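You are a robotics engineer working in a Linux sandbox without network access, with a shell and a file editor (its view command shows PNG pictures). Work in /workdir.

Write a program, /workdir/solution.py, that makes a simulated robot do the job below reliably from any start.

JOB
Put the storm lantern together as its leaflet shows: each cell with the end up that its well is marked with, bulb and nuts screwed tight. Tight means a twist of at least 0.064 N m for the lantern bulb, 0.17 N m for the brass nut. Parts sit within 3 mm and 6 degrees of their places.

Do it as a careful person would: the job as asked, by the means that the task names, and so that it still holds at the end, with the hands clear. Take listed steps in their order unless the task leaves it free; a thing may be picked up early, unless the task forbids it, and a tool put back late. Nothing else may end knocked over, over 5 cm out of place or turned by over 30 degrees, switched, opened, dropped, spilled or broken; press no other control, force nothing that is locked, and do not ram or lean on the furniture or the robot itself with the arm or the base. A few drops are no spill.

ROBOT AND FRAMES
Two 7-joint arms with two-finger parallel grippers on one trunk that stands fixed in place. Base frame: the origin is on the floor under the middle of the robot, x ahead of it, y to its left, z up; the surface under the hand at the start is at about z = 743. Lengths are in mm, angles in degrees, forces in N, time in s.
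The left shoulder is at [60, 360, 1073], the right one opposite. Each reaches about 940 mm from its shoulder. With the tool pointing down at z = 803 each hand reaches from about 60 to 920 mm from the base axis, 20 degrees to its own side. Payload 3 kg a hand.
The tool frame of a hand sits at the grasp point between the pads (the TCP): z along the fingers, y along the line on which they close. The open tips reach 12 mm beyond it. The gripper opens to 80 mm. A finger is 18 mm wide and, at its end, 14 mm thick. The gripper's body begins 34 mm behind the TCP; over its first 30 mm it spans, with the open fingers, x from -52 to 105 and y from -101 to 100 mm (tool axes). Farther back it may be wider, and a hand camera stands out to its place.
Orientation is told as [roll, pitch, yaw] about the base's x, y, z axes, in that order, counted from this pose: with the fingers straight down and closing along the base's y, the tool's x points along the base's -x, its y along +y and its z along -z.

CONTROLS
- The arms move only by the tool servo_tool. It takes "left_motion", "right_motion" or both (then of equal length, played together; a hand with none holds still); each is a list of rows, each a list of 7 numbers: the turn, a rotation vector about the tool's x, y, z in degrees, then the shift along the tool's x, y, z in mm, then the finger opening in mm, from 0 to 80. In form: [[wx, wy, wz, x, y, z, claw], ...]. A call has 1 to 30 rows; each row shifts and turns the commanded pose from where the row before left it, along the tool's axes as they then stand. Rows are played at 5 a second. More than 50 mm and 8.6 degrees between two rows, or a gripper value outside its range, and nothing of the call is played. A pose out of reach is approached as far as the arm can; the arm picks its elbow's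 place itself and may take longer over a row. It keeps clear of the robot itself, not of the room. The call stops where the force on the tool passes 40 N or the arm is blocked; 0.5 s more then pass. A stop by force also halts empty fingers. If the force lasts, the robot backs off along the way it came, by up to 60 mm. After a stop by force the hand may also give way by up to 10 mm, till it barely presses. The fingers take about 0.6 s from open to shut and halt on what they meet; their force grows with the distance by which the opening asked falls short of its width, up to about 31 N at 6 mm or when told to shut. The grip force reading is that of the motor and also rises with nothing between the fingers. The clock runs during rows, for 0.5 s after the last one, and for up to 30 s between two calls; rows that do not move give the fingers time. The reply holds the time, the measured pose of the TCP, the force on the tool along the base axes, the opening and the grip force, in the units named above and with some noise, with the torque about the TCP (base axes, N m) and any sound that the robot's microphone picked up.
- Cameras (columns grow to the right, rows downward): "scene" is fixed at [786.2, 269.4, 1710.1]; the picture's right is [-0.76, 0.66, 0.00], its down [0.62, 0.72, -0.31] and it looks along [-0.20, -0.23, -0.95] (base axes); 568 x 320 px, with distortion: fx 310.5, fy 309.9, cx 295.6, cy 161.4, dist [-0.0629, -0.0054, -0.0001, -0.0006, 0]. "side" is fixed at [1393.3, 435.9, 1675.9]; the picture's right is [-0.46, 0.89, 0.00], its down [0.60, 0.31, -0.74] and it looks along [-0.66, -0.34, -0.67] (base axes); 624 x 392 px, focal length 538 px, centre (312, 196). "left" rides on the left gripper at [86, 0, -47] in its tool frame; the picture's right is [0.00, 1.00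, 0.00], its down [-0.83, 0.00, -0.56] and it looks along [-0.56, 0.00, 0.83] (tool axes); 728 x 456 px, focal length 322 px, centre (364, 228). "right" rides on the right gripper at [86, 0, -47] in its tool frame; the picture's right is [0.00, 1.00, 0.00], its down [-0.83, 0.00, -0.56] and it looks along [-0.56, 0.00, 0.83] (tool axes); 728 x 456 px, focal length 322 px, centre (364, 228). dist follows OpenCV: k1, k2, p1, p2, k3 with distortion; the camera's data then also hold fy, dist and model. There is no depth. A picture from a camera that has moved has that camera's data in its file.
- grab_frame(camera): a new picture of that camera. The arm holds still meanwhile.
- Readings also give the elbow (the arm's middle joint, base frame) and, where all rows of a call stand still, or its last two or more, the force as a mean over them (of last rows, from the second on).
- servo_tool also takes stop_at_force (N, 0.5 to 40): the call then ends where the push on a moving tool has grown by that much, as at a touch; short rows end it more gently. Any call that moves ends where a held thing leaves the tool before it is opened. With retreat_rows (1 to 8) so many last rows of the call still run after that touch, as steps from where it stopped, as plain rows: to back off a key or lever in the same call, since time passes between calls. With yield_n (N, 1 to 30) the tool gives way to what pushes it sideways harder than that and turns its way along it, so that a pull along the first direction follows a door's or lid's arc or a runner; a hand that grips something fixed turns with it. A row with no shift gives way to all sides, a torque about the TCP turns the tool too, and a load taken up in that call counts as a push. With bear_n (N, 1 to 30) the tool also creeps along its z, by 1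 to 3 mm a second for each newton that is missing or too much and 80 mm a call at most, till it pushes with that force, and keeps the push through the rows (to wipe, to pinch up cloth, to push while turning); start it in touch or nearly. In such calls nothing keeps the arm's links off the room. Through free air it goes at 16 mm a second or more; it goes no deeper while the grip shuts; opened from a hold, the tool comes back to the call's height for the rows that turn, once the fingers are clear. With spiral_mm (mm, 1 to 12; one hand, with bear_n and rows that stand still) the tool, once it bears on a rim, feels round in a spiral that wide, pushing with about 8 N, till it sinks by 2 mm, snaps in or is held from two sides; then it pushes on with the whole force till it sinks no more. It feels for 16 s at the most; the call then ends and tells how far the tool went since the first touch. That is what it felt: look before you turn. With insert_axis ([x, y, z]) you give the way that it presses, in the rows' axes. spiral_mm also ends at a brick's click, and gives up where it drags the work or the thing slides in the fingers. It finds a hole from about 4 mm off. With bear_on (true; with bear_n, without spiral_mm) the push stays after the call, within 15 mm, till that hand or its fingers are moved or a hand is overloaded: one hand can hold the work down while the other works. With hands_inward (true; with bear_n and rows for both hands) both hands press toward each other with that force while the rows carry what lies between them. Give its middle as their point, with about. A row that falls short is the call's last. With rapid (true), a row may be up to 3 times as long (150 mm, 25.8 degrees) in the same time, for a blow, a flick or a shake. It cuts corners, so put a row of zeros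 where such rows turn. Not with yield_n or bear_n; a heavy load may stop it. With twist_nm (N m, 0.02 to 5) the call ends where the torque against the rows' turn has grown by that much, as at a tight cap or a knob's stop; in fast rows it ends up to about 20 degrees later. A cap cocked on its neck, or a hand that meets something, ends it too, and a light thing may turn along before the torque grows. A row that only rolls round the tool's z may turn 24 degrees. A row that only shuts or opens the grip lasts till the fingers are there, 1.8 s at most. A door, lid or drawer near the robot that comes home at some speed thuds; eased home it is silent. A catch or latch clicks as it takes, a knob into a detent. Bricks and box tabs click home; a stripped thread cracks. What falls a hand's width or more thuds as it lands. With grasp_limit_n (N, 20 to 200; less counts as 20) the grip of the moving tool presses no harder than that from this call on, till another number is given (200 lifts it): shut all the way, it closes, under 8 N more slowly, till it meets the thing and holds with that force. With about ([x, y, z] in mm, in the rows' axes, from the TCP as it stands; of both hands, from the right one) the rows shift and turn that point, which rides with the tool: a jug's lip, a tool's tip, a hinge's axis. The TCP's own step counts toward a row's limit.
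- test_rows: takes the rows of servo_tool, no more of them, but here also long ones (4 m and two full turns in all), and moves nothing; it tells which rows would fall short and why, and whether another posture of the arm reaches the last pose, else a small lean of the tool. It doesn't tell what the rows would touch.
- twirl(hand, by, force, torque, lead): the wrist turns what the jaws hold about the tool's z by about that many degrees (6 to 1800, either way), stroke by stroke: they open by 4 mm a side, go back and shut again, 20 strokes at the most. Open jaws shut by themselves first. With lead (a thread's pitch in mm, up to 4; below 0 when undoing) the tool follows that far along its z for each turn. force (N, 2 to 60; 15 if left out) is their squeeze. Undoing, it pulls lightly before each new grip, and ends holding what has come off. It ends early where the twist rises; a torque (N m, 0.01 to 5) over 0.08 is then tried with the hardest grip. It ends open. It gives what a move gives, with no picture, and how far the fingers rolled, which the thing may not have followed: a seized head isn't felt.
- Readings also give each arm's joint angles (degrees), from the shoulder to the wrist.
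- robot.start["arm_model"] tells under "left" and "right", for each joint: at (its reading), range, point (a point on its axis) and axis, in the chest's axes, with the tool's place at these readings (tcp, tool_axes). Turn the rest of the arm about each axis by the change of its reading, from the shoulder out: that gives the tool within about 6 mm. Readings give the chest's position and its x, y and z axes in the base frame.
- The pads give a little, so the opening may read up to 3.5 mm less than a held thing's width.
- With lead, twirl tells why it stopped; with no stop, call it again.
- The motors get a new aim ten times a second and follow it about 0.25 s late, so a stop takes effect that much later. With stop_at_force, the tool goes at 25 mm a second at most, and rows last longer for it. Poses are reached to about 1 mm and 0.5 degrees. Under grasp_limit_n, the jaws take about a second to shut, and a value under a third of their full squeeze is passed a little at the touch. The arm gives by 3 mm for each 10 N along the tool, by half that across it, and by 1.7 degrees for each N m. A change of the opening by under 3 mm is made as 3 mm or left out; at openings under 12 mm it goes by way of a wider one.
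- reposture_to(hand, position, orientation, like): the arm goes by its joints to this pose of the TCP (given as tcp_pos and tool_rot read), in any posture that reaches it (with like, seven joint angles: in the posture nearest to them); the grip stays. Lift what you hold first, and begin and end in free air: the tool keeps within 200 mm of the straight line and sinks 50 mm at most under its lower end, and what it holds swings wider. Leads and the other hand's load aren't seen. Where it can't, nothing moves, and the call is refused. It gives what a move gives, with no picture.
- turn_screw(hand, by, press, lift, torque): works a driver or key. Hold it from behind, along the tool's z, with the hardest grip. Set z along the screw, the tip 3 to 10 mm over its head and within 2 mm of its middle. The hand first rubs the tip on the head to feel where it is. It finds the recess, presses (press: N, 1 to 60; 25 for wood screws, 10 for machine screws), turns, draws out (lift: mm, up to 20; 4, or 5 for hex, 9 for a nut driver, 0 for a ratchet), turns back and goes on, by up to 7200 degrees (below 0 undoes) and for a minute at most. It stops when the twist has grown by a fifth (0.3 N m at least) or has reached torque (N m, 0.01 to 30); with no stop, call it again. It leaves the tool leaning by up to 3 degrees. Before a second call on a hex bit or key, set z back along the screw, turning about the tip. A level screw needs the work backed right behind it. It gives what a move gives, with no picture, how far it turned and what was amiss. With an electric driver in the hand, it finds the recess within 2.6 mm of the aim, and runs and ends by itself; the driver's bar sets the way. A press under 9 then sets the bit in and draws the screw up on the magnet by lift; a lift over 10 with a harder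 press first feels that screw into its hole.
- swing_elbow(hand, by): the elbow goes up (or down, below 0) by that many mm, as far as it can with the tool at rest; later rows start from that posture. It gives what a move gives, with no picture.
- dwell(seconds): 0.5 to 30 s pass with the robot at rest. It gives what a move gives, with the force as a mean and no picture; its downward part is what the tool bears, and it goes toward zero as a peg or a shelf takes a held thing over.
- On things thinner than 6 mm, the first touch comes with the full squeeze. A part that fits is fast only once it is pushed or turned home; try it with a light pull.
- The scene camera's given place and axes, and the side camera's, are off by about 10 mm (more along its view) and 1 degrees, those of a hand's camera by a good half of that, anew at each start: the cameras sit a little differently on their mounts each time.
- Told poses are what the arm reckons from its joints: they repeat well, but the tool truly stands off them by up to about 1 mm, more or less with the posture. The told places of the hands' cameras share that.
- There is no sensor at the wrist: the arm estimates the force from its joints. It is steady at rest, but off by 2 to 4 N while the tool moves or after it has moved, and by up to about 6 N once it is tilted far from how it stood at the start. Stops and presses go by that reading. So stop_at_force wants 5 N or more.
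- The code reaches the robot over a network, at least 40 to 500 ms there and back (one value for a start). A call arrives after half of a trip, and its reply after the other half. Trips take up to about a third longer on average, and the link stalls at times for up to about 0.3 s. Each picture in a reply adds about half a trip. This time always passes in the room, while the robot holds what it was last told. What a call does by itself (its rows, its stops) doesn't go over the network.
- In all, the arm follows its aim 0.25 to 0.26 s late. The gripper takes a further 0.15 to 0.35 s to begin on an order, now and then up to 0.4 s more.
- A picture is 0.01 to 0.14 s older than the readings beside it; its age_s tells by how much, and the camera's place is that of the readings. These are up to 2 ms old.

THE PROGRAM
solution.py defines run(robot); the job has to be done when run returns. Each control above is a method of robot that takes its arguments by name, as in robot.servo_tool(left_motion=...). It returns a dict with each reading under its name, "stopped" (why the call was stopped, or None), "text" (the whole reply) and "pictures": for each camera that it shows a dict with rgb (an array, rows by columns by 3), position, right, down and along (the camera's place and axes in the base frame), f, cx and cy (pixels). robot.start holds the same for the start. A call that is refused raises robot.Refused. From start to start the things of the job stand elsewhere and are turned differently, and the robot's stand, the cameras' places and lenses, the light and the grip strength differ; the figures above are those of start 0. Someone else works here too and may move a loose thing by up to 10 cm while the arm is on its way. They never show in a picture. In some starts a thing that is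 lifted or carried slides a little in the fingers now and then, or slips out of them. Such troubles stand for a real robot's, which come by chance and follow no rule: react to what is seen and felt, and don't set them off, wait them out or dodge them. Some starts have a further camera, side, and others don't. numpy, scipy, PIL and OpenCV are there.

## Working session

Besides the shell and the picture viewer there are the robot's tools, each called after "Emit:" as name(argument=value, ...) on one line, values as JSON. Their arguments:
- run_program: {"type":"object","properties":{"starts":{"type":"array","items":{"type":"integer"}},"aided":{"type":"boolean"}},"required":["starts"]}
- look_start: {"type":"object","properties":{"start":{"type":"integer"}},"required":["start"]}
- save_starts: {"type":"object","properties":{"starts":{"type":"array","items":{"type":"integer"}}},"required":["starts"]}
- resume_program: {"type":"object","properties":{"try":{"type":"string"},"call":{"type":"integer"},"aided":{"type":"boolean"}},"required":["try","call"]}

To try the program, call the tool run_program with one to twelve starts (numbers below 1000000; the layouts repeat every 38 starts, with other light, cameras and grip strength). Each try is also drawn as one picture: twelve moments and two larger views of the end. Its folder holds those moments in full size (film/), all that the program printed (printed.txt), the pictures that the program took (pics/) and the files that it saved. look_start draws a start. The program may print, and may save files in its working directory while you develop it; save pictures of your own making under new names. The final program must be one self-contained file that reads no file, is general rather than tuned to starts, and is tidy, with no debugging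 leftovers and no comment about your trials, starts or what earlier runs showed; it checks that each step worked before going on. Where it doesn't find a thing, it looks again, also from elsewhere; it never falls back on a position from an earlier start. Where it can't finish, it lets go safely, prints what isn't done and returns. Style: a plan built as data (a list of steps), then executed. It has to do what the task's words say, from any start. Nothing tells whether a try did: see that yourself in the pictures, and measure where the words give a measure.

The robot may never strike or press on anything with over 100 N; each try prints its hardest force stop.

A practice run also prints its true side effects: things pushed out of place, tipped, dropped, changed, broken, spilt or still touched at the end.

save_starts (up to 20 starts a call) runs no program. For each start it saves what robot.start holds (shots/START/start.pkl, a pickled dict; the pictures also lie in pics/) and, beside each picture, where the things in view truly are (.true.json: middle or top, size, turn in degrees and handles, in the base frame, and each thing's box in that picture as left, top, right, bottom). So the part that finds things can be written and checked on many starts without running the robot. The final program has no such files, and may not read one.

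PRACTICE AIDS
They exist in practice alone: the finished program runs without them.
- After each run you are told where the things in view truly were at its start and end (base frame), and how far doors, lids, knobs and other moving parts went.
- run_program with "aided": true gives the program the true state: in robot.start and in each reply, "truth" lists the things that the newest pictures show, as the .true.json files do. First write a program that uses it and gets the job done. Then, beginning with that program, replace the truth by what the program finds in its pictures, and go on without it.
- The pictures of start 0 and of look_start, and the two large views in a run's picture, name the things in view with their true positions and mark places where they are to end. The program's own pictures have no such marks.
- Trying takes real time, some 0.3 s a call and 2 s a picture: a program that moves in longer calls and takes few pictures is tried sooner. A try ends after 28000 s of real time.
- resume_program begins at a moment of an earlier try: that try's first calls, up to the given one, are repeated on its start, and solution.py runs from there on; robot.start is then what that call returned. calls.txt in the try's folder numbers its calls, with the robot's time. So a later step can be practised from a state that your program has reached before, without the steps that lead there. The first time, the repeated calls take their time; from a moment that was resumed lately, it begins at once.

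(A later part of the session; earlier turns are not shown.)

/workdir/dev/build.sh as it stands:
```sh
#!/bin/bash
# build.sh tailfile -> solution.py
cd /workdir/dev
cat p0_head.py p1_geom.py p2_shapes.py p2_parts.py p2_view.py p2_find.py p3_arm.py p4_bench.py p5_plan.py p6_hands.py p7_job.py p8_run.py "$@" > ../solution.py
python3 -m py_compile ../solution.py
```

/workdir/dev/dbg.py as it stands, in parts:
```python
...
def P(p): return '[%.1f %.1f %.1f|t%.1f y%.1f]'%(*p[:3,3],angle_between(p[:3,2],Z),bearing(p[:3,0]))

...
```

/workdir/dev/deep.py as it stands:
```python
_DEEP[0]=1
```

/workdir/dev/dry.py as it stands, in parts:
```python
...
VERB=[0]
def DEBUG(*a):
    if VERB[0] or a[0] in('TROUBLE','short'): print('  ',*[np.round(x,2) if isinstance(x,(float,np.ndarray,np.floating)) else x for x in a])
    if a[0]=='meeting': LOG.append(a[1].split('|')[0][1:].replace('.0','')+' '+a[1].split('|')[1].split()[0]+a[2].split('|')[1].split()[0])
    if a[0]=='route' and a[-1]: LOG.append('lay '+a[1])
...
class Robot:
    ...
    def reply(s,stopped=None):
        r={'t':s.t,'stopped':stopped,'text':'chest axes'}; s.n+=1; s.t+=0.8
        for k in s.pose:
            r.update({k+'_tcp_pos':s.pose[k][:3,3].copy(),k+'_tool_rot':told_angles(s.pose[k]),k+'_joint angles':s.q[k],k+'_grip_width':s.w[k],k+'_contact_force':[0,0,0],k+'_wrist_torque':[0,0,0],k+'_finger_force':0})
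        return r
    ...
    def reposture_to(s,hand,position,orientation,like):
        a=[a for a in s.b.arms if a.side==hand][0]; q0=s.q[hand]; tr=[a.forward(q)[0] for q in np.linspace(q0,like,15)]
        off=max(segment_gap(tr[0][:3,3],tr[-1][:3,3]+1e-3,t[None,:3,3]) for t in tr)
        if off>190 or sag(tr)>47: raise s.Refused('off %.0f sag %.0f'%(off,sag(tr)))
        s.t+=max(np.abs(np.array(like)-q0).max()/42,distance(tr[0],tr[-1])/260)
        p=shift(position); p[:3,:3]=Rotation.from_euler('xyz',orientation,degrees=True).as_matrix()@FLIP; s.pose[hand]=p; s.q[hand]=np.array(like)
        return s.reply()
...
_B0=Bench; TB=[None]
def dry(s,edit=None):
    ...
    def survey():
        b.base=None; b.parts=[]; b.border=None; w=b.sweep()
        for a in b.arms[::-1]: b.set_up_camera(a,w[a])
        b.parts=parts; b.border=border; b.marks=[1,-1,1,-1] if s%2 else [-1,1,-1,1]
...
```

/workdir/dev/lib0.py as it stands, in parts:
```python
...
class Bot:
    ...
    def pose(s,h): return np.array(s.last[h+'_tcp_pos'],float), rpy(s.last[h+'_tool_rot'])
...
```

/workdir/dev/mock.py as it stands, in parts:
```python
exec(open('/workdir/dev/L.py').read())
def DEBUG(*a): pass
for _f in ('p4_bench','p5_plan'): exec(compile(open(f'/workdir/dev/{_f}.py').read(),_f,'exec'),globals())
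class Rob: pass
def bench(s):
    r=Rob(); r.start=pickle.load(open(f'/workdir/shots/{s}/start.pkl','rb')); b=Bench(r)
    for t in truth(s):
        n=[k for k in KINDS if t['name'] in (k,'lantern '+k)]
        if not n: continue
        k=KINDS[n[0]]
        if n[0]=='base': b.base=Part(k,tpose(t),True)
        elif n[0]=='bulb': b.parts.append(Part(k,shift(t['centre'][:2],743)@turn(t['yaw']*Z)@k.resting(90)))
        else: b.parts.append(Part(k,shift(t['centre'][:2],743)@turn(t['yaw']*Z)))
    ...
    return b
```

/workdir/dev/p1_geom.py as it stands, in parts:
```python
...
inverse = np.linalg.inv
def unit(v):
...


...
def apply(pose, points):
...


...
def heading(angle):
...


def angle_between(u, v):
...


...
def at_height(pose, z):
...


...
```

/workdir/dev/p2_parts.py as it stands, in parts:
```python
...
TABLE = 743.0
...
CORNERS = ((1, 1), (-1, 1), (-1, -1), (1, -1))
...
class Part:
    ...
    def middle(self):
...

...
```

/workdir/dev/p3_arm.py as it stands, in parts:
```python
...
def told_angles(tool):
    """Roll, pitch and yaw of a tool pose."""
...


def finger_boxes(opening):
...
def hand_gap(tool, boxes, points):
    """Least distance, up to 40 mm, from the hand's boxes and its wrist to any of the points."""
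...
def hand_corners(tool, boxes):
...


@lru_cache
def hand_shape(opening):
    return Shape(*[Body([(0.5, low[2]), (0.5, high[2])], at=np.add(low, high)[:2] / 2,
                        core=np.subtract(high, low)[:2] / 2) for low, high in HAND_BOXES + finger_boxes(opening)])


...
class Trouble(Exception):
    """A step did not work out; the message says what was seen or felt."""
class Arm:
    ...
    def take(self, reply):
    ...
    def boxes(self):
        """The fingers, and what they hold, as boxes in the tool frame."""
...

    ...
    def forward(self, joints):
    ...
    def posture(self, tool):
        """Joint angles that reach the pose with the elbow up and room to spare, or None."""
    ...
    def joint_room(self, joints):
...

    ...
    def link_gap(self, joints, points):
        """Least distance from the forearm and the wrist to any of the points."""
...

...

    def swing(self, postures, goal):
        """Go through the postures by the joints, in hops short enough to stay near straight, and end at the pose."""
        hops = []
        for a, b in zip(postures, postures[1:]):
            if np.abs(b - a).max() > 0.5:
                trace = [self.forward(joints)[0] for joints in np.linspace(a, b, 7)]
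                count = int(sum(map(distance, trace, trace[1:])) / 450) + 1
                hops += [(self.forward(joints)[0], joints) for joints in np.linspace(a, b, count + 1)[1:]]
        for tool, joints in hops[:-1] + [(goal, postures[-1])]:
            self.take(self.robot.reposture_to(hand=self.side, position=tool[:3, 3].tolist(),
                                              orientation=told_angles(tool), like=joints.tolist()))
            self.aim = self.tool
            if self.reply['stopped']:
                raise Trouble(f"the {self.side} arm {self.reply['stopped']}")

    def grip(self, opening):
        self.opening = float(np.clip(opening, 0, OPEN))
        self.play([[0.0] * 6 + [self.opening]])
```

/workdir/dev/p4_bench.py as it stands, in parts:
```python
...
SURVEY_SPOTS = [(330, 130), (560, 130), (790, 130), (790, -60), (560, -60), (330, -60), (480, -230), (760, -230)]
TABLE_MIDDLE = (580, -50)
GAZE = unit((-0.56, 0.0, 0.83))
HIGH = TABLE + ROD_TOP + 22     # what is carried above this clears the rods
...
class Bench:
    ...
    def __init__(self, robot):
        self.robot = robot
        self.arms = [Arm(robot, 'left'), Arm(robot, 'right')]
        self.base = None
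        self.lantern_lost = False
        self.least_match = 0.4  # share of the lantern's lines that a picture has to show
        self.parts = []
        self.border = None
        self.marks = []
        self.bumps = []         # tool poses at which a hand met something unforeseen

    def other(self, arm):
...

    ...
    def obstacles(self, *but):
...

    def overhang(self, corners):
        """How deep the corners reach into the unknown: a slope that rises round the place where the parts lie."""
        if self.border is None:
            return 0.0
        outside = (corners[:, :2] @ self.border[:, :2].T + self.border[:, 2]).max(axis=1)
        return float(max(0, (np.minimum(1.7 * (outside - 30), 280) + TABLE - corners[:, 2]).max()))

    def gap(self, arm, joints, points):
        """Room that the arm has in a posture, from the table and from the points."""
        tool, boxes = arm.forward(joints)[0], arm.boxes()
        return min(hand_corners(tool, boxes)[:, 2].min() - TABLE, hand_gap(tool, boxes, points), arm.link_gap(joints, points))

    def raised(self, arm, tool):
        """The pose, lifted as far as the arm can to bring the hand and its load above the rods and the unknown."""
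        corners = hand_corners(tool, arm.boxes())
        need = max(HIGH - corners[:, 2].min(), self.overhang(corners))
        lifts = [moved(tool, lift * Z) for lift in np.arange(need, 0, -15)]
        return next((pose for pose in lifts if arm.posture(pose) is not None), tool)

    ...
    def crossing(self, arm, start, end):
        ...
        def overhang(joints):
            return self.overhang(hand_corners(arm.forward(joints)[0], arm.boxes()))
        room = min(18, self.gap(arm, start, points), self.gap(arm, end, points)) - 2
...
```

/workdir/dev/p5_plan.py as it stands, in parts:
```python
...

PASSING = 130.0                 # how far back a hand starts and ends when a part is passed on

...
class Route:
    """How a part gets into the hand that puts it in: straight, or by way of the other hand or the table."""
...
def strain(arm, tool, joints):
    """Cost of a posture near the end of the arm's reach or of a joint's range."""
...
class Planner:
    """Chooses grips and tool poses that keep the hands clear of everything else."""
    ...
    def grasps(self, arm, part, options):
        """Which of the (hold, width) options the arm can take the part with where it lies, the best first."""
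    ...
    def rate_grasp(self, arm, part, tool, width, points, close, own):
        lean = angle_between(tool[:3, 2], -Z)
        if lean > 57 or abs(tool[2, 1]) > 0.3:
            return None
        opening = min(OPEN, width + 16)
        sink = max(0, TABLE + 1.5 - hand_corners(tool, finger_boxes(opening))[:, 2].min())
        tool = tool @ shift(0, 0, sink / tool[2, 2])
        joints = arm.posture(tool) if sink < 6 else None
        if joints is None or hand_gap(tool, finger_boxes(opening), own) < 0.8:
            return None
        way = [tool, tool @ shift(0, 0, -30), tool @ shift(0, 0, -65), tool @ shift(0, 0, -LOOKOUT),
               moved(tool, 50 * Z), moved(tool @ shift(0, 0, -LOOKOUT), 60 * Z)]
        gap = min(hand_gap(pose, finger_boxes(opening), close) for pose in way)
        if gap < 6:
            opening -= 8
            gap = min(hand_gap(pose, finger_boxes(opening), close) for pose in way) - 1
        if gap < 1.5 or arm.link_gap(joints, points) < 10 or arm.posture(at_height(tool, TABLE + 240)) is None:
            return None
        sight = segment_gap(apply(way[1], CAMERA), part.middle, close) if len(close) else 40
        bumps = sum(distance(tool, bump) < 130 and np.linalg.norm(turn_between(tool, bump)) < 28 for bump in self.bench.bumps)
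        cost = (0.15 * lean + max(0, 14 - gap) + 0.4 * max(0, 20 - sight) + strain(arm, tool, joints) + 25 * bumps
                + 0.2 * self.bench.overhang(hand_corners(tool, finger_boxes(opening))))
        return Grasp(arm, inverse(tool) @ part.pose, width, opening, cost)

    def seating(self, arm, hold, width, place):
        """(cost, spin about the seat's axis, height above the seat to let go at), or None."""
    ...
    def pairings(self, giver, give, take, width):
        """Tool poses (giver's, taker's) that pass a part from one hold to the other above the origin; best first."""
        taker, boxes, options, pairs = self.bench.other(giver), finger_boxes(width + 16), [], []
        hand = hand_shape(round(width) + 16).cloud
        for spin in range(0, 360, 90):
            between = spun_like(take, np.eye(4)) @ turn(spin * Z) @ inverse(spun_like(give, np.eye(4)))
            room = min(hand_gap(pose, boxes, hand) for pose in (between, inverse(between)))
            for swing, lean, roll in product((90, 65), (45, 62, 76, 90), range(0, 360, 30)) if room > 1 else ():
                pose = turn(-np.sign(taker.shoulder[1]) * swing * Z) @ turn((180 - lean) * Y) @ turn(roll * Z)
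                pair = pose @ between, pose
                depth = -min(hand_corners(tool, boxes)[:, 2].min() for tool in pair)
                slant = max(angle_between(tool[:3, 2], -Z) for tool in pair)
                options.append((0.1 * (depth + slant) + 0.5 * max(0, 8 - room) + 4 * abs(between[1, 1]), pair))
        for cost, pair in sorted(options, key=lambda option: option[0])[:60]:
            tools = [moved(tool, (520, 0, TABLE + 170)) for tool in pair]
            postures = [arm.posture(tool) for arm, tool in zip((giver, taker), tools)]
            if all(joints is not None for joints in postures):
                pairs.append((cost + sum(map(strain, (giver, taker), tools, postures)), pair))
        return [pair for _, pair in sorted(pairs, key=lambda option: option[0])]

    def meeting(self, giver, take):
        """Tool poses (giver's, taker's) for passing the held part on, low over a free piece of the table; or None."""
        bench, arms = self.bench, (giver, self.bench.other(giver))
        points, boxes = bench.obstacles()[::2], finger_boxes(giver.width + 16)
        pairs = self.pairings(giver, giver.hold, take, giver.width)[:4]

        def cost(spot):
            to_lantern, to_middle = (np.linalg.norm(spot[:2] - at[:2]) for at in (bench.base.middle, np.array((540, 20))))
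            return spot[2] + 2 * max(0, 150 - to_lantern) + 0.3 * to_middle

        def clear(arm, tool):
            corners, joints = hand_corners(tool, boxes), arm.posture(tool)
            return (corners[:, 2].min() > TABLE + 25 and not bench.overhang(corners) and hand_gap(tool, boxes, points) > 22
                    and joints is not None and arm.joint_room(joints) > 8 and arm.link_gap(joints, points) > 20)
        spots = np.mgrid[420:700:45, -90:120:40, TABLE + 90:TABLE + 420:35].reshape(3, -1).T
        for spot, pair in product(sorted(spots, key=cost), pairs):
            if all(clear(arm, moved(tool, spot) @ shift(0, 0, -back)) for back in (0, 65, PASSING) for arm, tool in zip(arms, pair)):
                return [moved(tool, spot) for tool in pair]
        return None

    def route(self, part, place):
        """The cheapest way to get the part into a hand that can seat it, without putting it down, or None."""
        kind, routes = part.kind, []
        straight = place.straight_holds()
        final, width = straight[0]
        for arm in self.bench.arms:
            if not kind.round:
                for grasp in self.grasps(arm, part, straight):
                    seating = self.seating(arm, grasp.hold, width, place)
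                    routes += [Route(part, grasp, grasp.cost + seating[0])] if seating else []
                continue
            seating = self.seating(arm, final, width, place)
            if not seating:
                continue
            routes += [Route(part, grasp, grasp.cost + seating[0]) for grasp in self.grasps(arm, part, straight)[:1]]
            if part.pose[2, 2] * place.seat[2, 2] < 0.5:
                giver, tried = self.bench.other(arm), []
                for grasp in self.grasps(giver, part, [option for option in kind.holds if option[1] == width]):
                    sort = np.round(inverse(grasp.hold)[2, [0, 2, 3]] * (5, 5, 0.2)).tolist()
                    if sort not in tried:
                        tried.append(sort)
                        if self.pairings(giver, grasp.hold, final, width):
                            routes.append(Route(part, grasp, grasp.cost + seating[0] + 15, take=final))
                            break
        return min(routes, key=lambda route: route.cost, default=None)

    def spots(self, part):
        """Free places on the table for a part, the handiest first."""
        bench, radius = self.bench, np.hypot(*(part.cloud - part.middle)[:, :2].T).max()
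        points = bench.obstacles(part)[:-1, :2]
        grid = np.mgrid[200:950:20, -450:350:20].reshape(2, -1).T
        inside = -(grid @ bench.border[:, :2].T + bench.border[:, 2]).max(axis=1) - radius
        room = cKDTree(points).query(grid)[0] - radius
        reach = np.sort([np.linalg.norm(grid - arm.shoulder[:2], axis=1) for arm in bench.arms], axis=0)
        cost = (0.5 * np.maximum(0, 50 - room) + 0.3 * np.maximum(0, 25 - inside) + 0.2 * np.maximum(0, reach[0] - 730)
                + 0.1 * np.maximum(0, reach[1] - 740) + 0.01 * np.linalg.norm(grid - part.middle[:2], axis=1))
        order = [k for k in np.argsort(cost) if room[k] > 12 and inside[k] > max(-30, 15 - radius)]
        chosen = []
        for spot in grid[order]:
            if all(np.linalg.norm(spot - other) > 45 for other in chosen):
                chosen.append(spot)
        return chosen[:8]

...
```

```bash
cd /workdir/dev; python3 - <<'E'
s=open('p3_arm.py').read()
a=s.index('    def swing(self'); b=s.index('    def grip(self')
s=s[:a]+'''    def hop(self, joints, goal, splits=2):
        """One move by the joints; if the robot finds no way, it is made in halves."""
        try:
            self.take(self.robot.reposture_to(hand=self.side, position=goal[:3, 3].tolist(),
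                                              orientation=told_angles(goal), like=joints.tolist()))
        except self.robot.Refused:
            DEBUG('refused', self.joints, joints)
            if not splits:
                raise
            halfway = (self.joints + joints) / 2
            self.hop(halfway, self.forward(halfway)[0], splits - 1)
            self.hop(joints, goal, splits - 1)
        self.aim = self.tool
        if self.reply['stopped']:
            raise Trouble(f"the {self.side} arm {self.reply['stopped']}")

    def swing(self, postures, goal):
        """Go through the postures by the joints, in hops short enough to stay near straight, and end at the pose."""
        hops = []
        for a, b in zip(postures, postures[1:]):
            if np.abs(b - a).max() > 0.5:
                trace = [self.forward(joints)[0] for joints in np.linspace(a, b, 7)]
                count = int(max(sum(map(distance, trace, trace[1:])) / 480, np.abs(b - a).max() / 160)) + 1
                hops += list(np.linspace(a, b, count + 1)[1:])
        for joints in hops[:-1]:
            self.hop(joints, self.forward(joints)[0])
        self.hop(postures[-1], goal)

'''+s[b:]
s=s.replace('''def hand_shape(opening):''','''def hand_shape(opening):''')
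s=s.replace('''@lru_cache
def hand_shape''','''def wrist_underside(tool):
    ball = unit([-Z] + [heading(angle) - 0.6 * Z for angle in range(0, 360, 45)])
    return np.concatenate(apply(tool, [(0, 0, -170), (0, 0, -245)])[:, None] + 62 * ball)


@lru_cache
def hand_shape''')
open('p3_arm.py','w').write(s)

s=open('p4_bench.py').read()
a=s.index('    def overhang(self'); b=s.index('    def gap(self')
s=s[:a]+'''    def overhang(self, tool, boxes):
        """How deep the hand or the wrist reaches into the unknown: a slope that rises round where the parts lie."""
        points = np.concatenate([hand_corners(tool, boxes), wrist_underside(tool)])
        outside = (points[:, :2] @ self.border[:, :2].T + self.border[:, 2]).max(axis=1)
        return float(max(0, (np.interp(outside, *SURROUNDINGS) + TABLE - points[:, 2]).max()))

'''+s[b:]
s=s.replace('''GAZE =''','''SURROUNDINGS = (30, 210, 280, 300), (0, 285, 285, 380)      # so far beyond the parts, things may stand so high
GAZE =''')
s=s.replace('''        corners = hand_corners(tool, arm.boxes())
        need = max(HIGH - corners[:, 2].min(), self.overhang(corners))
''','''        need = max(HIGH - hand_corners(tool, arm.boxes())[:, 2].min(), self.overhang(tool, arm.boxes()))
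''')
s=s.replace("return self.overhang(hand_corners(arm.forward(joints)[0], arm.boxes()))","return self.overhang(arm.forward(joints)[0], arm.boxes())")
s=s.replace("        self.border = None\n","        self.border = ConvexHull(np.multiply(CORNERS, (290, 135)) + TABLE_MIDDLE).equations\n")
s=s.replace("TABLE_MIDDLE = (580, -50)","TABLE_MIDDLE = (580, -40)")
open('p4_bench.py','w').write(s)

s=open('p5_plan.py').read()
s=s.replace("self.bench.overhang(hand_corners(tool, finger_boxes(opening)))","self.bench.overhang(tool, finger_boxes(opening))")
s=s.replace("PASSING = 130.0 ","PASSING = 100.0 ")
s=s.replace("product((90, 65), (45, 62, 76, 90), range(0, 360, 30))","product((65, 90, 115), (45, 62, 76, 90), range(0, 360, 30))")
s=s.replace("giver.hold, take, giver.width)[:4]","giver.hold, take, giver.width)[:8]")
s=s.replace('''            corners, joints = hand_corners(tool, boxes), arm.posture(tool)
            return (corners[:, 2].min() > TABLE + 25 and not bench.overhang(corners) and hand_gap(tool, boxes, points) > 22
                    and joints is not None and arm.joint_room(joints) > 8 and arm.link_gap(joints, points) > 20)
''','''            if bench.overhang(tool, boxes) or hand_gap(tool, boxes, points) < 22:
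                return False
            joints = arm.posture(tool)
            return joints is not None and arm.joint_room(joints) > 8 and arm.link_gap(joints, points) > 20
''')
s=s.replace("TABLE + 90:TABLE + 420:35]","TABLE + 90:TABLE + 480:30]").replace("for back in (0, 65, PASSING) for arm","for back in (PASSING, 0, 50) for arm")
s=s.replace('''                giver, tried = self.bench.other(arm), []
                for grasp in self.grasps(giver, part, [option for option in kind.holds if option[1] == width]):
                    sort = np.round(inverse(grasp.hold)[2, [0, 2, 3]] * (5, 5, 0.2)).tolist()
                    if sort not in tried:
                        tried.append(sort)
                        if self.pairings(giver, grasp.hold, final, width):
                            routes.append(Route(part, grasp, grasp.cost + seating[0] + 15, take=final))
                            break
''','''                routes += self.passing_routes(self.bench.other(arm), part, final, width, seating[0])
''')
s=s.replace('''    def spots(self''','''    def passing_routes(self, giver, part, take, width, cost):
        """The best route by which the giver picks the part and passes it on; hands that meet in a V can do so low."""
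        def total(grasp):
            return cost + grasp.cost + 0.3 * angle_between(grasp.hold[:3, :3] @ take[2, :3], Z) - 30
        tried = []
        for grasp in sorted(self.grasps(giver, part, [option for option in part.kind.holds if option[1] == width]), key=total):
            sort = np.round(inverse(grasp.hold)[2, [0, 2, 3]] * (5, 5, 0.2)).tolist()
            if sort not in tried and self.pairings(giver, grasp.hold, take, width):
                return [Route(part, grasp, total(grasp), take=take)]
            tried.append(sort)
        return []

    def spots(self''')
open('p5_plan.py','w').write(s)
s=open('dry.py').read()
s=s.replace("b.parts=[]; b.border=None;","b.parts=[]; b.border=_B0(r).border;")
s=s.replace("if off>190 or","if np.abs(like-q0).max()>178 or off>190 or")
s=s.replace("if VERB[0] or a[0] in('TROUBLE','short')","if VERB[0] or a[0] in('TROUBLE','short','refused')")
open('dry.py','w').write(s)
E
export OMP_NUM_THREADS=1 OPENBLAS_NUM_THREADS=1; (timeout 500 python3 -u dry.py 2 6 10 13 17 > /tmp/d1.txt 2>&1 &  timeout 500 python3 -u dry.py 0 1 3 4 5 > /tmp/d2.txt 2>&1; wait); cat /tmp/d1.txt /tmp/d2.txt | cut -c1-230 | awk '!s[$0]++'
cat > /tmp/r2.py <<'E'
exec(open('/workdir/dev/mock.py').read())
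b=bench(29); pl=Planner(b)
p=[p for p in b.parts if p.middle[0]>870][0]
b.parts=[q for q in b.parts if q is p or q.kind.name!='cell']
a=b.arms[1]; pts=b.obstacles(p)
for h,w in p.kind.holds:
    t=p.pose@inverse(h); q=a.posture(t)
    if q is not None and angle_between(t[:3,2],-Z)<58: print(P(t),q.round(),hand_gap(t,finger_boxes(48),p.cloud),hand_gap(t,finger_boxes(48),pts),a.link_gap(q,pts), hand_corners(t,finger_boxes(48))[:,2].min()-743)
E
python3 /tmp/r2.py
```

```text
start 2 The lantern is put together.
    t 1133 calls 569 cpu 23 ['cal5', 'cal5', '582.8 106.9 912.8 t123.3t104.0', '582.8 106.9 912.8 t123.3t104.0', 'lay bulb', '635.3 90.8 820.8 t152.0t118.0']
start 6 The lantern is put together.
    t 1081 calls 546 cpu 22 ['cal5', 'cal5', '447.8 -86.9 882.8 t123.3t104.0', '465 70.8 882.8 t131.0t104.0', '547.2 86.7 814.6 t135.0t135.0']
start 10 The lantern is put together.
    t 1147 calls 575 cpu 31 ['cal5', 'cal5', '660.7 36.4 903.3 t117.0t118.0', '674.3 63.6 873.3 t117.0t118.0', 'lay globe', 'lay bulb', '635.2 91 821.1 t137.0t118.0']
start 13 The lantern is put together.
    t 1130 calls 568 cpu 22 ['cal5', 'cal5', '645 32.7 942.4 t118.0t104.0', '480.7 -16.4 903.3 t117.0t118.0', 'lay bulb', '637.2 6.7 814.6 t135.0t135.0']
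start 17 The lantern is put together.
    t 1122 calls 556 cpu 19 ['cal5', 'cal5', '705.7 -3.6 873.3 t117.0t118.0', '525.7 23.6 873.3 t117.0t118.0', '545.3 -30.8 820.8 t139.9t118.0']
start 0 The lantern is put together.
    t 1107 calls 559 cpu 22 ['cal5', 'cal5', '672.8 66.9 882.8 t123.3t104.0', '672.8 66.9 882.8 t123.3t104.0', '682.2 86.7 814.6 t135.0t135.0']
start 1 The lantern is put together.
    t 1089 calls 553 cpu 22 ['cal5', 'cal5', '449.3 -3.6 873.3 t117.0t118.0', '705.7 23.6 873.3 t117.0t118.0', '699.7 -30.8 820.8 t152.0t118.0']
start 3 The lantern is put together.
    t 1105 calls 555 cpu 22 ['cal5', 'cal5', '582.8 66.9 882.8 t123.3t104.0', '660.7 -3.6 873.3 t117.0t118.0', '502.2 93.3 814.6 t135.0t135.0']
start 4 The lantern is put together.
    t 1081 calls 551 cpu 18 ['cal5', 'cal5', '570.7 63.6 903.3 t117.0t118.0', '570.7 63.6 903.3 t117.0t118.0', '510 48.4 814.6 t135.0t135.0']
start 5 The lantern is put together.
    t 1115 calls 565 cpu 24 ['cal5', 'cal5', '481.4 25.2 932.3 t104.0t118.0', '536.5 70.4 972.1 t106.0t104.0', 'lay battery lid', '457.1 93 874.8 t120.0t135.0']
[882.0 -22.0 792.0|t138.0 y10.0] [  22.   81.    0.   43.  -28.   17. -144.] 7.8346854435346245 40.0 6.172137418684656 34.060086637041536
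[882.0 -22.0 792.0|t138.0 y25.0] [  23.   80.    0.   46.    7.   12. -189.] 7.8346854435346245 40.0 -5.414056491645056 34.060086637041536
[882.0 -22.0 792.0|t138.0 y175.0] [ 23.  85.   0.  33. -40.  30.  58.] 7.834685443534632 40.0 -4.771886426125775 9.654309491604181
[882.0 -22.0 792.0|t138.0 y-170.0] [ 22.  81.   0.  43. -28.  17.  36.] 7.8346854435346245 40.0 6.212708559302072 9.654309491604181
[882.0 -22.0 792.0|t138.0 y-155.0] [23. 80.  0. 46.  7. 12. -9.] 7.834685443534568 40.0 -5.431283500526163 9.654309491604181
[882.0 -22.0 792.0|t138.0 y-140.0] [ 23.  81.   0.  41.  35.  20. -46.] 7.834685443534568 40.0 0.9502481444869773 9.654309491604181
[882.0 -22.0 792.0|t138.0 y-5.0] [  23.   85.    0.   33.  -40.   30. -122.] 7.834685443534617 40.0 -4.893939530605984 34.060086637041536
[882.0 -22.0 790.0|t125.0 y10.0] [  19.   84.    0.   38.  -68.    8. -107.] 7.834685443534596 40.0 3.1108738978416 30.788609769120512
[882.0 -22.0 790.0|t125.0 y40.0] [ 25.  83.   0.  39.  72.  13. 100.] 7.834685443534568 40.0 -17.34942114891222 30.788609769120512
[882.0 -22.0 790.0|t125.0 y55.0] [21. 84.  0. 36. 71. 29. 91.] 7.834685443534454 40.0 10.838962530669107 30.788609769120512
[882.0 -22.0 790.0|t125.0 y175.0] [ 22.  82.   0.  39. -73.  23.  88.] 7.83468544353461 40.0 1.7273194741634939 -16.967784407579074
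[882.0 -22.0 790.0|t125.0 y-170.0] [ 19.  84.   0.  38. -68.   8.  73.] 7.8346854435346245 40.0 3.142483561154762 -16.967784407579074
[882.0 -22.0 790.0|t125.0 y-140.0] [ 25.  83.   0.  39.  72.  13. -81.] 7.834685443534568 40.0 -17.350015442483652 -16.967784407579074
[882.0 -22.0 790.0|t125.0 y-125.0] [ 21.  84.   0.  36.  71.  29. -89.] 7.834685443534454 40.0 10.850871727807586 -16.967784407579074
[882.0 -22.0 790.0|t125.0 y-5.0] [ 22.  82.   0.  39. -73.  23. -92.] 7.8346854435346245 40.0 1.741325121899962 30.788609769120512
```

```bash
cd /workdir/dev; python3 - <<'E'
s=open('p5_plan.py').read()
s=s.replace('''        if gap < 1.5 or arm.link_gap(joints, points) < 10 or arm.posture(at_height(tool, TABLE + 240)) is None:
''','''        headroom = arm.link_gap(joints, points)
        if gap < 1.5 or headroom < 3 or arm.posture(at_height(tool, TABLE + 240)) is None:
''')
s=s.replace('''        cost = (0.15 * lean + max(0, 14 - gap) + 0.4 * max(0, 20 - sight) + strain(arm, tool, joints) + 25 * bumps
                + 0.2 * self.bench.overhang(tool, finger_boxes(opening)))
''','''        cost = (0.15 * lean + max(0, 14 - gap) + 0.6 * max(0, 25 - headroom) + 0.4 * max(0, 20 - sight) + 25 * bumps
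                + strain(arm, tool, joints) + 0.2 * self.bench.overhang(tool, finger_boxes(opening)))
''')
open('p5_plan.py','w').write(s)
E
export OMP_NUM_THREADS=1 OPENBLAS_NUM_THREADS=1; timeout 200 python3 -u dry.py 29 | cut -c1-230 | awk '!s[$0]++'; ./build.sh dbg.py deep.py
```

```text
start 29 The lantern is put together.
    t 1106 calls 559 cpu 21 ['cal5', 'cal5', '660.7 -56.4 873.3 t110.9t118.0', '539.3 36.4 903.3 t117.0t118.0', '590.3 50.8 820.8 t152.0t118.0']
```

Emit:
run_program(starts=[2,4,5,6,7,8,10,11,13,18,24,29], aided=true)

```text
start 2: the program ran to its end; ended at 949 s after 591 calls; force stops 0; side effects: none; picture: runs/033_start2/film.png
truly, at the start (base frame, mm): lantern base middle [499.0, -63.0, 829.0], turned -17.0 degrees; lantern cell middle [796.0, 126.0, 774.0], turned -99.0 degrees; lantern cell middle [610.0, 157.0, 774.0], turned -119.0 degrees; lantern cell middle [851.0, 45.0, 774.0], turned 8.0 degrees; lantern cell middle [691.0, 130.0, 774.0], turned -131.0 degrees; battery lid middle [721.0, -51.0, 765.0], turned 102.0 degrees; reflector cone middle [412.0, 131.0, 751.0], turned 176.0 degrees; lantern globe middle [333.0, 119.0, 781.0], turned 6.0 degrees; lantern hood middle [333.0, -25.0, 770.0], turned 97.0 degrees; lantern bulb middle [490.0, 73.0, 758.0], turned -170.0 degrees; brass nut middle [487.0, 163.0, 751.0], turned -137.0 degrees; brass nut middle [645.0, 73.0, 751.0], turned 10.0 degrees; storm lantern leaflet middle [664.0, -317.0, 873.0], turned -172.0 degrees; spinner crank middle [700.0, -514.0, 1028.0], turned to 0.0 degrees (shut 0.0, open 360.0); salad oil bottle middle [880.0, -520.0, 999.0], turned 80.0 degrees; salad spinner middle [700.0, -673.0, 980.0], turned 90.0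 degrees
truly, at the end (base frame, mm): lantern base middle [499.0, -63.0, 829.0], turned -17.0 degrees; lantern cell middle [484.0, -34.0, 780.0], turned 58.0 degrees; lantern cell middle [471.0, -78.0, 780.0], turned 180.0 degrees; lantern cell middle [514.0, -92.0, 780.0], turned 116.0 degrees; lantern cell middle [528.0, -48.0, 780.0], turned 21.0 degrees; battery lid middle [499.0, -63.0, 813.0], turned 164.0 degrees; reflector cone middle [498.0, -63.0, 825.0], turned -21.0 degrees; lantern globe middle [333.0, 119.0, 781.0], turned 6.0 degrees; lantern hood middle [333.0, -25.0, 770.0], turned 97.0 degrees; lantern bulb middle [499.0, -63.0, 850.0], turned -109.0 degrees; brass nut middle [487.0, 163.0, 751.0], turned -137.0 degrees; brass nut middle [645.0, 73.0, 751.0], turned 10.0 degrees; spinner crank middle [700.0, -514.0, 1028.0], turned to 0.0 degrees (shut 0.0, open 360.0)
truly, parts that move: spinner crank turns from 0 (shut) to 360 (open) degrees: 0 at the start, 0 to 0 on the way, 0 at the end
Trouble as I put in a cell with its plus end up: the cell has left the fingers.
Trouble as I set the bulb in its socket: the left arm stopped in row 4 (left hand): the held thing left the tool; the commanded pose is now the measured one.
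Trouble as I set the bulb in its socket: the bulb cannot be passed on as it is held.
Trouble as I set the bulb in its socket: the bulb cannot be passed on as it is held.
Trouble as I screw the bulb tight: the right arm stopped in row 7 (right hand): the torque grew by the amount asked; the commanded pose is now the measured one.
Trouble as I screw the bulb tight: the left arm stopped in row 2 (left hand): the torque grew by the amount asked; the commanded pose is now the measured one.
Trouble as I screw the bulb tight: the left arm stopped in row 3 (left hand): the torque grew by the amount asked; the commanded pose is now the measured one.
Trouble as I screw the bulb tight: the left arm stopped in row 3 (left hand): the torque grew by the amount asked; the commanded pose is now the measured one.
Trouble as I screw the bulb tight: the left arm stopped in row 3 (left hand): the torque grew by the amount asked; the commanded pose is now the measured one.
Not done: screw the bulb tight; put on the globe; put on the hood; set the first nut on its rod; run the first nut down; set the second nut on its rod; screw the second nut tight; screw the first nut tight; check that the second nut is still tight.
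real 1492 cpu 60

start 4: the program ran to its end; ended at 842 s after 527 calls; force stops 0; side effects: none; picture: runs/033_start4/film.png
truly, at the start (base frame, mm): lantern base middle [621.0, -124.0, 829.0], turned -113.0 degrees; lantern cell middle [830.0, 62.0, 774.0], turned -92.0 degrees; lantern cell middle [779.0, 115.0, 774.0], turned 93.0 degrees; lantern cell middle [896.0, 62.0, 774.0], turned 171.0 degrees; lantern cell middle [613.0, 34.0, 774.0], turned -25.0 degrees; battery lid middle [793.0, -83.0, 765.0], turned 70.0 degrees; reflector cone middle [697.0, 162.0, 751.0], turned -86.0 degrees; lantern globe middle [388.0, 149.0, 781.0], turned 38.0 degrees; lantern hood middle [450.0, 9.0, 770.0], turned -109.0 degrees; lantern bulb middle [520.0, 148.0, 758.0], turned 63.0 degrees; brass nut middle [694.0, 103.0, 751.0], turned -63.0 degrees; brass nut middle [715.0, 29.0, 751.0], turned 7.0 degrees; storm lantern leaflet middle [731.0, -392.0, 873.0], turned 175.0 degrees; spinner crank middle [800.0, -564.0, 1028.0], turned to 0.0 degrees (shut 0.0, open 360.0)
truly, at the end (base frame, mm): lantern base middle [620.0, -124.0, 829.0], turned -116.0 degrees; lantern cell middle [650.0, -113.0, 780.0], turned -92.0 degrees; lantern cell middle [631.0, -155.0, 780.0], turned 109.0 degrees; lantern cell middle [589.0, -134.0, 780.0], turned -146.0 degrees; lantern cell middle [610.0, -94.0, 780.0], turned 124.0 degrees; battery lid middle [620.0, -124.0, 813.0], turned -115.0 degrees; reflector cone middle [620.0, -125.0, 825.0], turned 147.0 degrees; lantern globe middle [388.0, 149.0, 781.0], turned 38.0 degrees; lantern hood middle [450.0, 9.0, 770.0], turned -109.0 degrees; lantern bulb middle [620.0, -124.0, 850.0],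 turned -49.0 degrees; brass nut middle [694.0, 103.0, 751.0], turned -63.0 degrees; brass nut middle [715.0, 29.0, 751.0], turned 7.0 degrees
truly, parts that move: spinner crank turns from 0 (shut) to 360 (open) degrees: 0 at the start, 0 to 0 on the way, 0 at the end
Trouble as I put in a cell with its plus end up: the left arm stopped in row 4 (left hand): the held thing left the tool; the commanded pose is now the measured one.
Trouble as I screw the bulb tight: the right arm stopped in row 6 (right hand): the torque grew by the amount asked; the commanded pose is now the measured one.
Trouble as I screw the bulb tight: the right arm stopped in row 2 (right hand): the torque grew by the amount asked; the commanded pose is now the measured one.
Trouble as I screw the bulb tight: the right arm stopped in row 2 (right hand): the torque grew by the amount asked; the commanded pose is now the measured one.
Trouble as I screw the bulb tight: the right arm stopped in row 2 (right hand): the torque grew by the amount asked; the commanded pose is now the measured one.
Trouble as I screw the bulb tight: the right arm stopped in row 3 (right hand): the torque grew by the amount asked; the commanded pose is now the measured one.
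Not done: screw the bulb tight; put on the globe; put on the hood; set the first nut on its rod; run the first nut down; set the second nut on its rod; screw the second nut tight; screw the first nut tight; check that the second nut is still tight.
real 1289 cpu 61

start 5: the program ran to its end; ended at 851 s after 526 calls; force stops 0; side effects: none; picture: runs/033_start5/film.png
truly, at the start (base frame, mm): lantern base middle [612.0, -52.0, 829.0], turned -176.0 degrees; lantern cell middle [826.0, 91.0, 774.0], turned 33.0 degrees; lantern cell middle [673.0, 84.0, 774.0], turned 122.0 degrees; lantern cell middle [792.0, -114.0, 774.0], turned -43.0 degrees; lantern cell middle [741.0, 104.0, 774.0], turned -173.0 degrees; battery lid middle [787.0, -13.0, 765.0], turned -179.0 degrees; reflector cone middle [677.0, 198.0, 751.0], turned 147.0 degrees; lantern globe middle [458.0, 128.0, 781.0], turned 22.0 degrees; lantern hood middle [414.0, -8.0, 770.0], turned 77.0 degrees; lantern bulb middle [545.0, 126.0, 758.0], turned -121.0 degrees; brass nut middle [392.0, 224.0, 751.0], turned -8.0 degrees; brass nut middle [600.0, 215.0, 751.0], turned 152.0 degrees; storm lantern leaflet middle [626.0, -319.0, 873.0], turned -169.0 degrees; spinner crank middle [750.0, -514.0, 1028.0], turned to 0.0 degrees (shut 0.0, open 360.0)
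truly, at the end (base frame, mm): lantern base middle [613.0, -52.0, 829.0], turned -176.0 degrees; lantern cell middle [637.0, -74.0, 780.0], turned 52.0 degrees; lantern cell middle [634.0, -28.0, 780.0], turned -64.0 degrees; lantern cell middle [589.0, -30.0, 780.0], turned 157.0 degrees; lantern cell middle [591.0, -77.0, 780.0], turned 176.0 degrees; battery lid middle [612.0, -52.0, 813.0], turned 4.0 degrees; reflector cone middle [612.0, -53.0, 825.0], turned 46.0 degrees; lantern globe middle [458.0, 128.0, 781.0], turned 22.0 degrees; lantern hood middle [414.0, -8.0, 770.0], turned 77.0 degrees; lantern bulb middle [612.0, -52.0, 850.0], turned 59.0 degrees; brass nut middle [392.0, 224.0, 751.0], turned -8.0 degrees; brass nut middle [600.0, 215.0, 751.0], turned 152.0 degrees; spinner crank middle [750.0, -514.0, 1028.0], turned to 0.0 degrees (shut 0.0, open 360.0)
truly, parts that move: spinner crank turns from 0 (shut) to 360 (open) degrees: 0 at the start, 0 to 0 on the way, 0 at the end
Trouble as I screw the bulb tight: the left arm stopped in row 6 (left hand): the torque grew by the amount asked; the commanded pose is now the measured one.
Trouble as I screw the bulb tight: the left arm stopped in row 2 (left hand): the torque grew by the amount asked; the commanded pose is now the measured one.
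Trouble as I screw the bulb tight: the left arm stopped in row 3 (left hand): the torque grew by the amount asked; the commanded pose is now the measured one.
Trouble as I screw the bulb tight: the left arm stopped in row 3 (left hand): the torque grew by the amount asked; the commanded pose is now the measured one.
Trouble as I screw the bulb tight: the left arm stopped in row 3 (left hand): the torque grew by the amount asked; the commanded pose is now the measured one.
Not done: screw the bulb tight; put on the globe; put on the hood; set the first nut on its rod; run the first nut down; set the second nut on its rod; screw the second nut tight; screw the first nut tight; check that the second nut is still tight.
real 1324 cpu 61

start 6: the program ran to its end; ended at 779 s after 478 calls; force stops 0; side effects: none; picture: runs/033_start6/film.png
truly, at the start (base frame, mm): lantern base middle [578.0, -148.0, 829.0], turned 121.0 degrees; lantern cell middle [725.0, 33.0, 774.0], turned -147.0 degrees; lantern cell middle [402.0, 31.0, 774.0], turned 66.0 degrees; lantern cell middle [813.0, 70.0, 774.0], turned -65.0 degrees; lantern cell middle [650.0, 3.0, 774.0], turned 151.0 degrees; battery lid middle [757.0, -114.0, 765.0], turned -30.0 degrees; reflector cone middle [717.0, 110.0, 751.0], turned -148.0 degrees; lantern globe middle [303.0, 67.0, 781.0], turned -111.0 degrees; lantern hood middle [386.0, -147.0, 770.0], turned -110.0 degrees; lantern bulb middle [571.0, 148.0, 758.0], turned 66.0 degrees; brass nut middle [356.0, 162.0, 751.0], turned -157.0 degrees; brass nut middle [534.0, -3.0, 751.0], turned -146.0 degrees; storm lantern leaflet middle [646.0, -386.0, 873.0], turned -172.0 degrees; spinner crank middle [750.0,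 -564.0, 1028.0], turned to 0.0 degrees (shut 0.0, open 360.0)
truly, at the end (base frame, mm): lantern base middle [578.0, -148.0, 829.0], turned 121.0 degrees; lantern cell middle [586.0, -116.0, 780.0], turned 3.0 degrees; lantern cell middle [547.0, -140.0, 780.0], turned -4.0 degrees; lantern cell middle [570.0, -179.0, 780.0], turned 146.0 degrees; lantern cell middle [610.0, -156.0, 780.0], turned -97.0 degrees; battery lid middle [578.0, -148.0, 813.0], turned 122.0 degrees; reflector cone middle [578.0, -148.0, 825.0], turned 79.0 degrees; lantern globe middle [303.0, 67.0, 781.0], turned -111.0 degrees; lantern hood middle [386.0, -147.0, 770.0], turned -110.0 degrees; lantern bulb middle [578.0, -148.0, 850.0], turned -4.0 degrees; brass nut middle [356.0, 162.0, 751.0], turned -157.0 degrees; brass nut middle [534.0, -3.0, 751.0], turned -146.0 degrees
truly, parts that move: spinner crank turns from 0 (shut) to 360 (open) degrees: 0 at the start, 0 to 0 on the way, 0 at the end
Trouble as I screw the bulb tight: the right arm stopped in row 5 (right hand): the torque grew by the amount asked; the commanded pose is now the measured one.
Trouble as I screw the bulb tight: the right arm stopped in row 4 (right hand): the torque grew by the amount asked; the commanded pose is now the measured one.
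Trouble as I screw the bulb tight: the right arm stopped in row 7 (right hand): the torque grew by the amount asked; the commanded pose is now the measured one.
Trouble as I screw the bulb tight: the right arm stopped in row 2 (right hand): the torque grew by the amount asked; the commanded pose is now the measured one.
Trouble as I screw the bulb tight: the right arm stopped in row 3 (right hand): the torque grew by the amount asked; the commanded pose is now the measured one.
Not done: screw the bulb tight; put on the globe; put on the hood; set the first nut on its rod; run the first nut down; set the second nut on its rod; screw the second nut tight; screw the first nut tight; check that the second nut is still tight.
real 1246 cpu 48

start 7: the program ran to its end; ended at 1105 s after 577 calls; force stops 0; side effects: none; picture: runs/033_start7/film.png
truly, at the start (base frame, mm): lantern base middle [642.0, -23.0, 829.0], turned -91.0 degrees; lantern cell middle [868.0, 191.0, 774.0], turned -134.0 degrees; lantern cell middle [805.0, 120.0, 774.0], turned -44.0 degrees; lantern cell middle [872.0, 76.0, 774.0], turned 80.0 degrees; lantern cell middle [737.0, 110.0, 774.0], turned -66.0 degrees; battery lid middle [791.0, -37.0, 765.0], turned -179.0 degrees; reflector cone middle [623.0, 173.0, 751.0], turned 178.0 degrees; lantern globe middle [328.0, 161.0, 781.0], turned -179.0 degrees; lantern hood middle [408.0, -2.0, 770.0], turned -134.0 degrees; lantern bulb middle [655.0, 97.0, 758.0], turned -102.0 degrees; brass nut middle [686.0, 221.0, 750.0], turned 33.0 degrees; brass nut middle [540.0, 108.0, 751.0], turned 137.0 degrees; storm lantern leaflet middle [696.0, -329.0, 873.0], turned -169.0 degrees; spinner crank middle [750.0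, -514.0, 1028.0], turned to 0.0 degrees (shut 0.0, open 360.0)
truly, at the end (base frame, mm): lantern base middle [642.0, -23.0, 829.0], turned -91.0 degrees; lantern cell middle [618.0, -45.0, 780.0], turned -161.0 degrees; lantern cell middle [665.0, -47.0, 780.0], turned -5.0 degrees; lantern cell middle [666.0, -1.0, 780.0], turned 91.0 degrees; lantern cell middle [620.0, 0.0, 780.0], turned -165.0 degrees; battery lid middle [642.0, -24.0, 813.0], turned 89.0 degrees; reflector cone middle [642.0, -25.0, 825.0], turned -122.0 degrees; lantern globe middle [328.0, 161.0, 781.0], turned -179.0 degrees; lantern hood middle [408.0, -2.0, 770.0], turned -134.0 degrees; lantern bulb middle [642.0, -24.0, 850.0], turned -119.0 degrees; brass nut middle [686.0, 221.0, 750.0], turned 33.0 degrees; brass nut middle [540.0, 108.0, 751.0], turned 137.0 degrees; spinner crank middle [750.0, -514.0, 1028.0], turned to 0.0 degrees (shut 0.0, open 360.0)
truly, parts that move: spinner crank turns from 0 (shut) to 360 (open) degrees: 0 at the start, 0 to 0 on the way, 0 at the end
Trouble as I put on the battery lid: the right arm stopped in row 4 (right hand): the held thing left the tool; the commanded pose is now the measured one.
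Trouble as I put on the battery lid: the right arm stopped in row 4 (right hand): the held thing left the tool; the commanded pose is now the measured one.
Trouble as I set the bulb in its socket: the right hand does not see the bulb in the other hand.
Trouble as I screw the bulb tight: the right arm stopped in row 3 (right hand): the torque grew by the amount asked; the commanded pose is now the measured one.
Trouble as I screw the bulb tight: the right arm stopped in row 4 (right hand): the torque grew by the amount asked; the commanded pose is now the measured one.
Trouble as I screw the bulb tight: the right arm stopped in row 6 (right hand): the torque grew by the amount asked; the commanded pose is now the measured one.
Trouble as I screw the bulb tight: the right arm stopped in row 2 (right hand): the torque grew by the amount asked; the commanded pose is now the measured one.
Trouble as I screw the bulb tight: the right arm stopped in row 3 (right hand): the torque grew by the amount asked; the commanded pose is now the measured one.
Not done: screw the bulb tight; put on the globe; put on the hood; set the first nut on its rod; run the first nut down; set the second nut on its rod; screw the second nut tight; screw the first nut tight; check that the second nut is still tight.
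real 1629 cpu 70

start 8: the program ran to its end; ended at 889 s after 542 calls; force stops 0; side effects: none; picture: runs/033_start8/film.png
truly, at the start (base frame, mm): lantern base middle [618.0, 82.0, 829.0], turned -6.0 degrees; lantern cell middle [796.0, 203.0, 774.0], turned 157.0 degrees; lantern cell middle [628.0, 206.0, 774.0], turned 6.0 degrees; lantern cell middle [774.0, 85.0, 774.0], turned -95.0 degrees; lantern cell middle [636.0, -87.0, 774.0], turned 10.0 degrees; battery lid middle [781.0, -64.0, 765.0], turned 174.0 degrees; reflector cone middle [550.0, -96.0, 751.0], turned 38.0 degrees; lantern globe middle [347.0, 118.0, 781.0], turned -162.0 degrees; lantern hood middle [389.0, -23.0, 770.0], turned -86.0 degrees; lantern bulb middle [492.0, 66.0, 758.0], turned 61.0 degrees; brass nut middle [415.0, 193.0, 751.0], turned 34.0 degrees; brass nut middle [484.0, -37.0, 751.0], turned 13.0 degrees; storm lantern leaflet middle [586.0, -326.0, 873.0], turned 168.0 degrees; spinner crank middle [750.0, -514.0, 1028.0], turned to 0.0 degrees (shut 0.0, open 360.0)
truly, at the end (base frame, mm): lantern base middle [618.0, 82.0, 829.0], turned -6.0 degrees; lantern cell middle [598.0, 107.0, 780.0], turned -172.0 degrees; lantern cell middle [592.0, 61.0, 780.0], turned -49.0 degrees; lantern cell middle [638.0, 56.0, 780.0], turned 133.0 degrees; lantern cell middle [643.0, 102.0, 780.0], turned 174.0 degrees; battery lid middle [618.0, 82.0, 813.0], turned -5.0 degrees; reflector cone middle [618.0, 81.0, 825.0], turned 133.0 degrees; lantern globe middle [347.0, 118.0, 781.0], turned -162.0 degrees; lantern hood middle [389.0, -23.0, 770.0], turned -86.0 degrees; lantern bulb middle [618.0, 82.0, 850.0], turned -42.0 degrees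; brass nut middle [415.0, 193.0, 751.0], turned 34.0 degrees; brass nut middle [484.0, -37.0, 751.0], turned 13.0 degrees; spinner crank middle [750.0, -514.0, 1028.0], turned to 0.0 degrees (shut 0.0, open 360.0)
truly, parts that move: spinner crank turns from 0 (shut) to 360 (open) degrees: 0 at the start, 0 to 0 on the way, 0 at the end
Trouble as I screw the bulb tight: the left arm stopped in row 7 (left hand): the torque grew by the amount asked; the commanded pose is now the measured one.
Trouble as I screw the bulb tight: the left arm stopped in row 2 (left hand): the torque grew by the amount asked; the commanded pose is now the measured one.
Trouble as I screw the bulb tight: the left arm stopped in row 4 (left hand): the torque grew by the amount asked; the commanded pose is now the measured one.
Trouble as I screw the bulb tight: the left arm stopped in row 2 (left hand): the torque grew by the amount asked; the commanded pose is now the measured one.
Trouble as I screw the bulb tight: the left arm stopped in row 4 (left hand): the torque grew by the amount asked; the commanded pose is now the measured one.
Not done: screw the bulb tight; put on the globe; put on the hood; set the first nut on its rod; run the first nut down; set the second nut on its rod; screw the second nut tight; screw the first nut tight; check that the second nut is still tight.
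real 1348 cpu 69

start 10: the program ran to its end; ended at 1130 s after 611 calls; force stops 0; side effects: none; picture: runs/033_start10/film.png
truly, at the start (base frame, mm): lantern base middle [535.0, -58.0, 829.0], turned 104.0 degrees; lantern cell middle [759.0, 110.0, 774.0], turned 144.0 degrees; lantern cell middle [412.0, 206.0, 774.0], turned 10.0 degrees; lantern cell middle [820.0, 118.0, 774.0], turned 107.0 degrees; lantern cell middle [678.0, 50.0, 774.0], turned 142.0 degrees; battery lid middle [722.0, -70.0, 765.0], turned 29.0 degrees; reflector cone middle [644.0, 165.0, 751.0], turned -68.0 degrees; lantern globe middle [490.0, 120.0, 781.0], turned 60.0 degrees; lantern hood middle [326.0, -49.0, 770.0], turned -63.0 degrees; lantern bulb middle [600.0, 79.0, 758.0], turned -10.0 degrees; brass nut middle [299.0, 166.0, 751.0], turned 86.0 degrees; brass nut middle [291.0, 98.0, 751.0], turned 32.0 degrees; storm lantern leaflet middle [650.0, -321.0, 873.0], turned -171.0 degrees; spinner crank middle [700.0, -514.0, 1028.0], turned to 0.0 degrees (shut 0.0, open 360.0)
truly, at the end (base frame, mm): lantern base middle [535.0, -58.0, 829.0], turned 103.0 degrees; lantern cell middle [552.0, -30.0, 780.0], turned 69.0 degrees; lantern cell middle [563.0, -76.0, 780.0], turned 37.0 degrees; lantern cell middle [518.0, -86.0, 780.0], turned -29.0 degrees; lantern cell middle [508.0, -41.0, 780.0], turned 50.0 degrees; battery lid middle [535.0, -58.0, 813.0], turned -76.0 degrees; reflector cone middle [535.0, -58.0, 825.0], turned 41.0 degrees; lantern globe middle [459.0, 90.0, 781.0], turned -61.0 degrees; lantern hood middle [326.0, -49.0, 770.0], turned -63.0 degrees; lantern bulb middle [535.0, -58.0, 850.0], turned -96.0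 degrees; brass nut middle [299.0, 166.0, 751.0], turned 86.0 degrees; brass nut middle [291.0, 98.0, 751.0], turned 32.0 degrees; spinner crank middle [700.0, -514.0, 1028.0], turned to 0.0 degrees (shut 0.0, open 360.0)
truly, parts that move: spinner crank turns from 0 (shut) to 360 (open) degrees: 0 at the start, 0 to 0 on the way, 0 at the end
Trouble as I put on the battery lid: the right arm stopped in row 4 (right hand): the held thing left the tool; the commanded pose is now the measured one.
Trouble as I screw the bulb tight: the right arm stopped in row 8 (right hand): the torque grew by the amount asked; the commanded pose is now the measured one.
Trouble as I screw the bulb tight: the right arm stopped in row 2 (right hand): the torque grew by the amount asked; the commanded pose is now the measured one.
Trouble as I screw the bulb tight: the right arm stopped in row 3 (right hand): the torque grew by the amount asked; the commanded pose is now the measured one.
Trouble as I screw the bulb tight: the right arm stopped in row 3 (right hand): the torque grew by the amount asked; the commanded pose is now the measured one.
Trouble as I screw the bulb tight: the right arm stopped in row 2 (right hand): the torque grew by the amount asked; the commanded pose is now the measured one.
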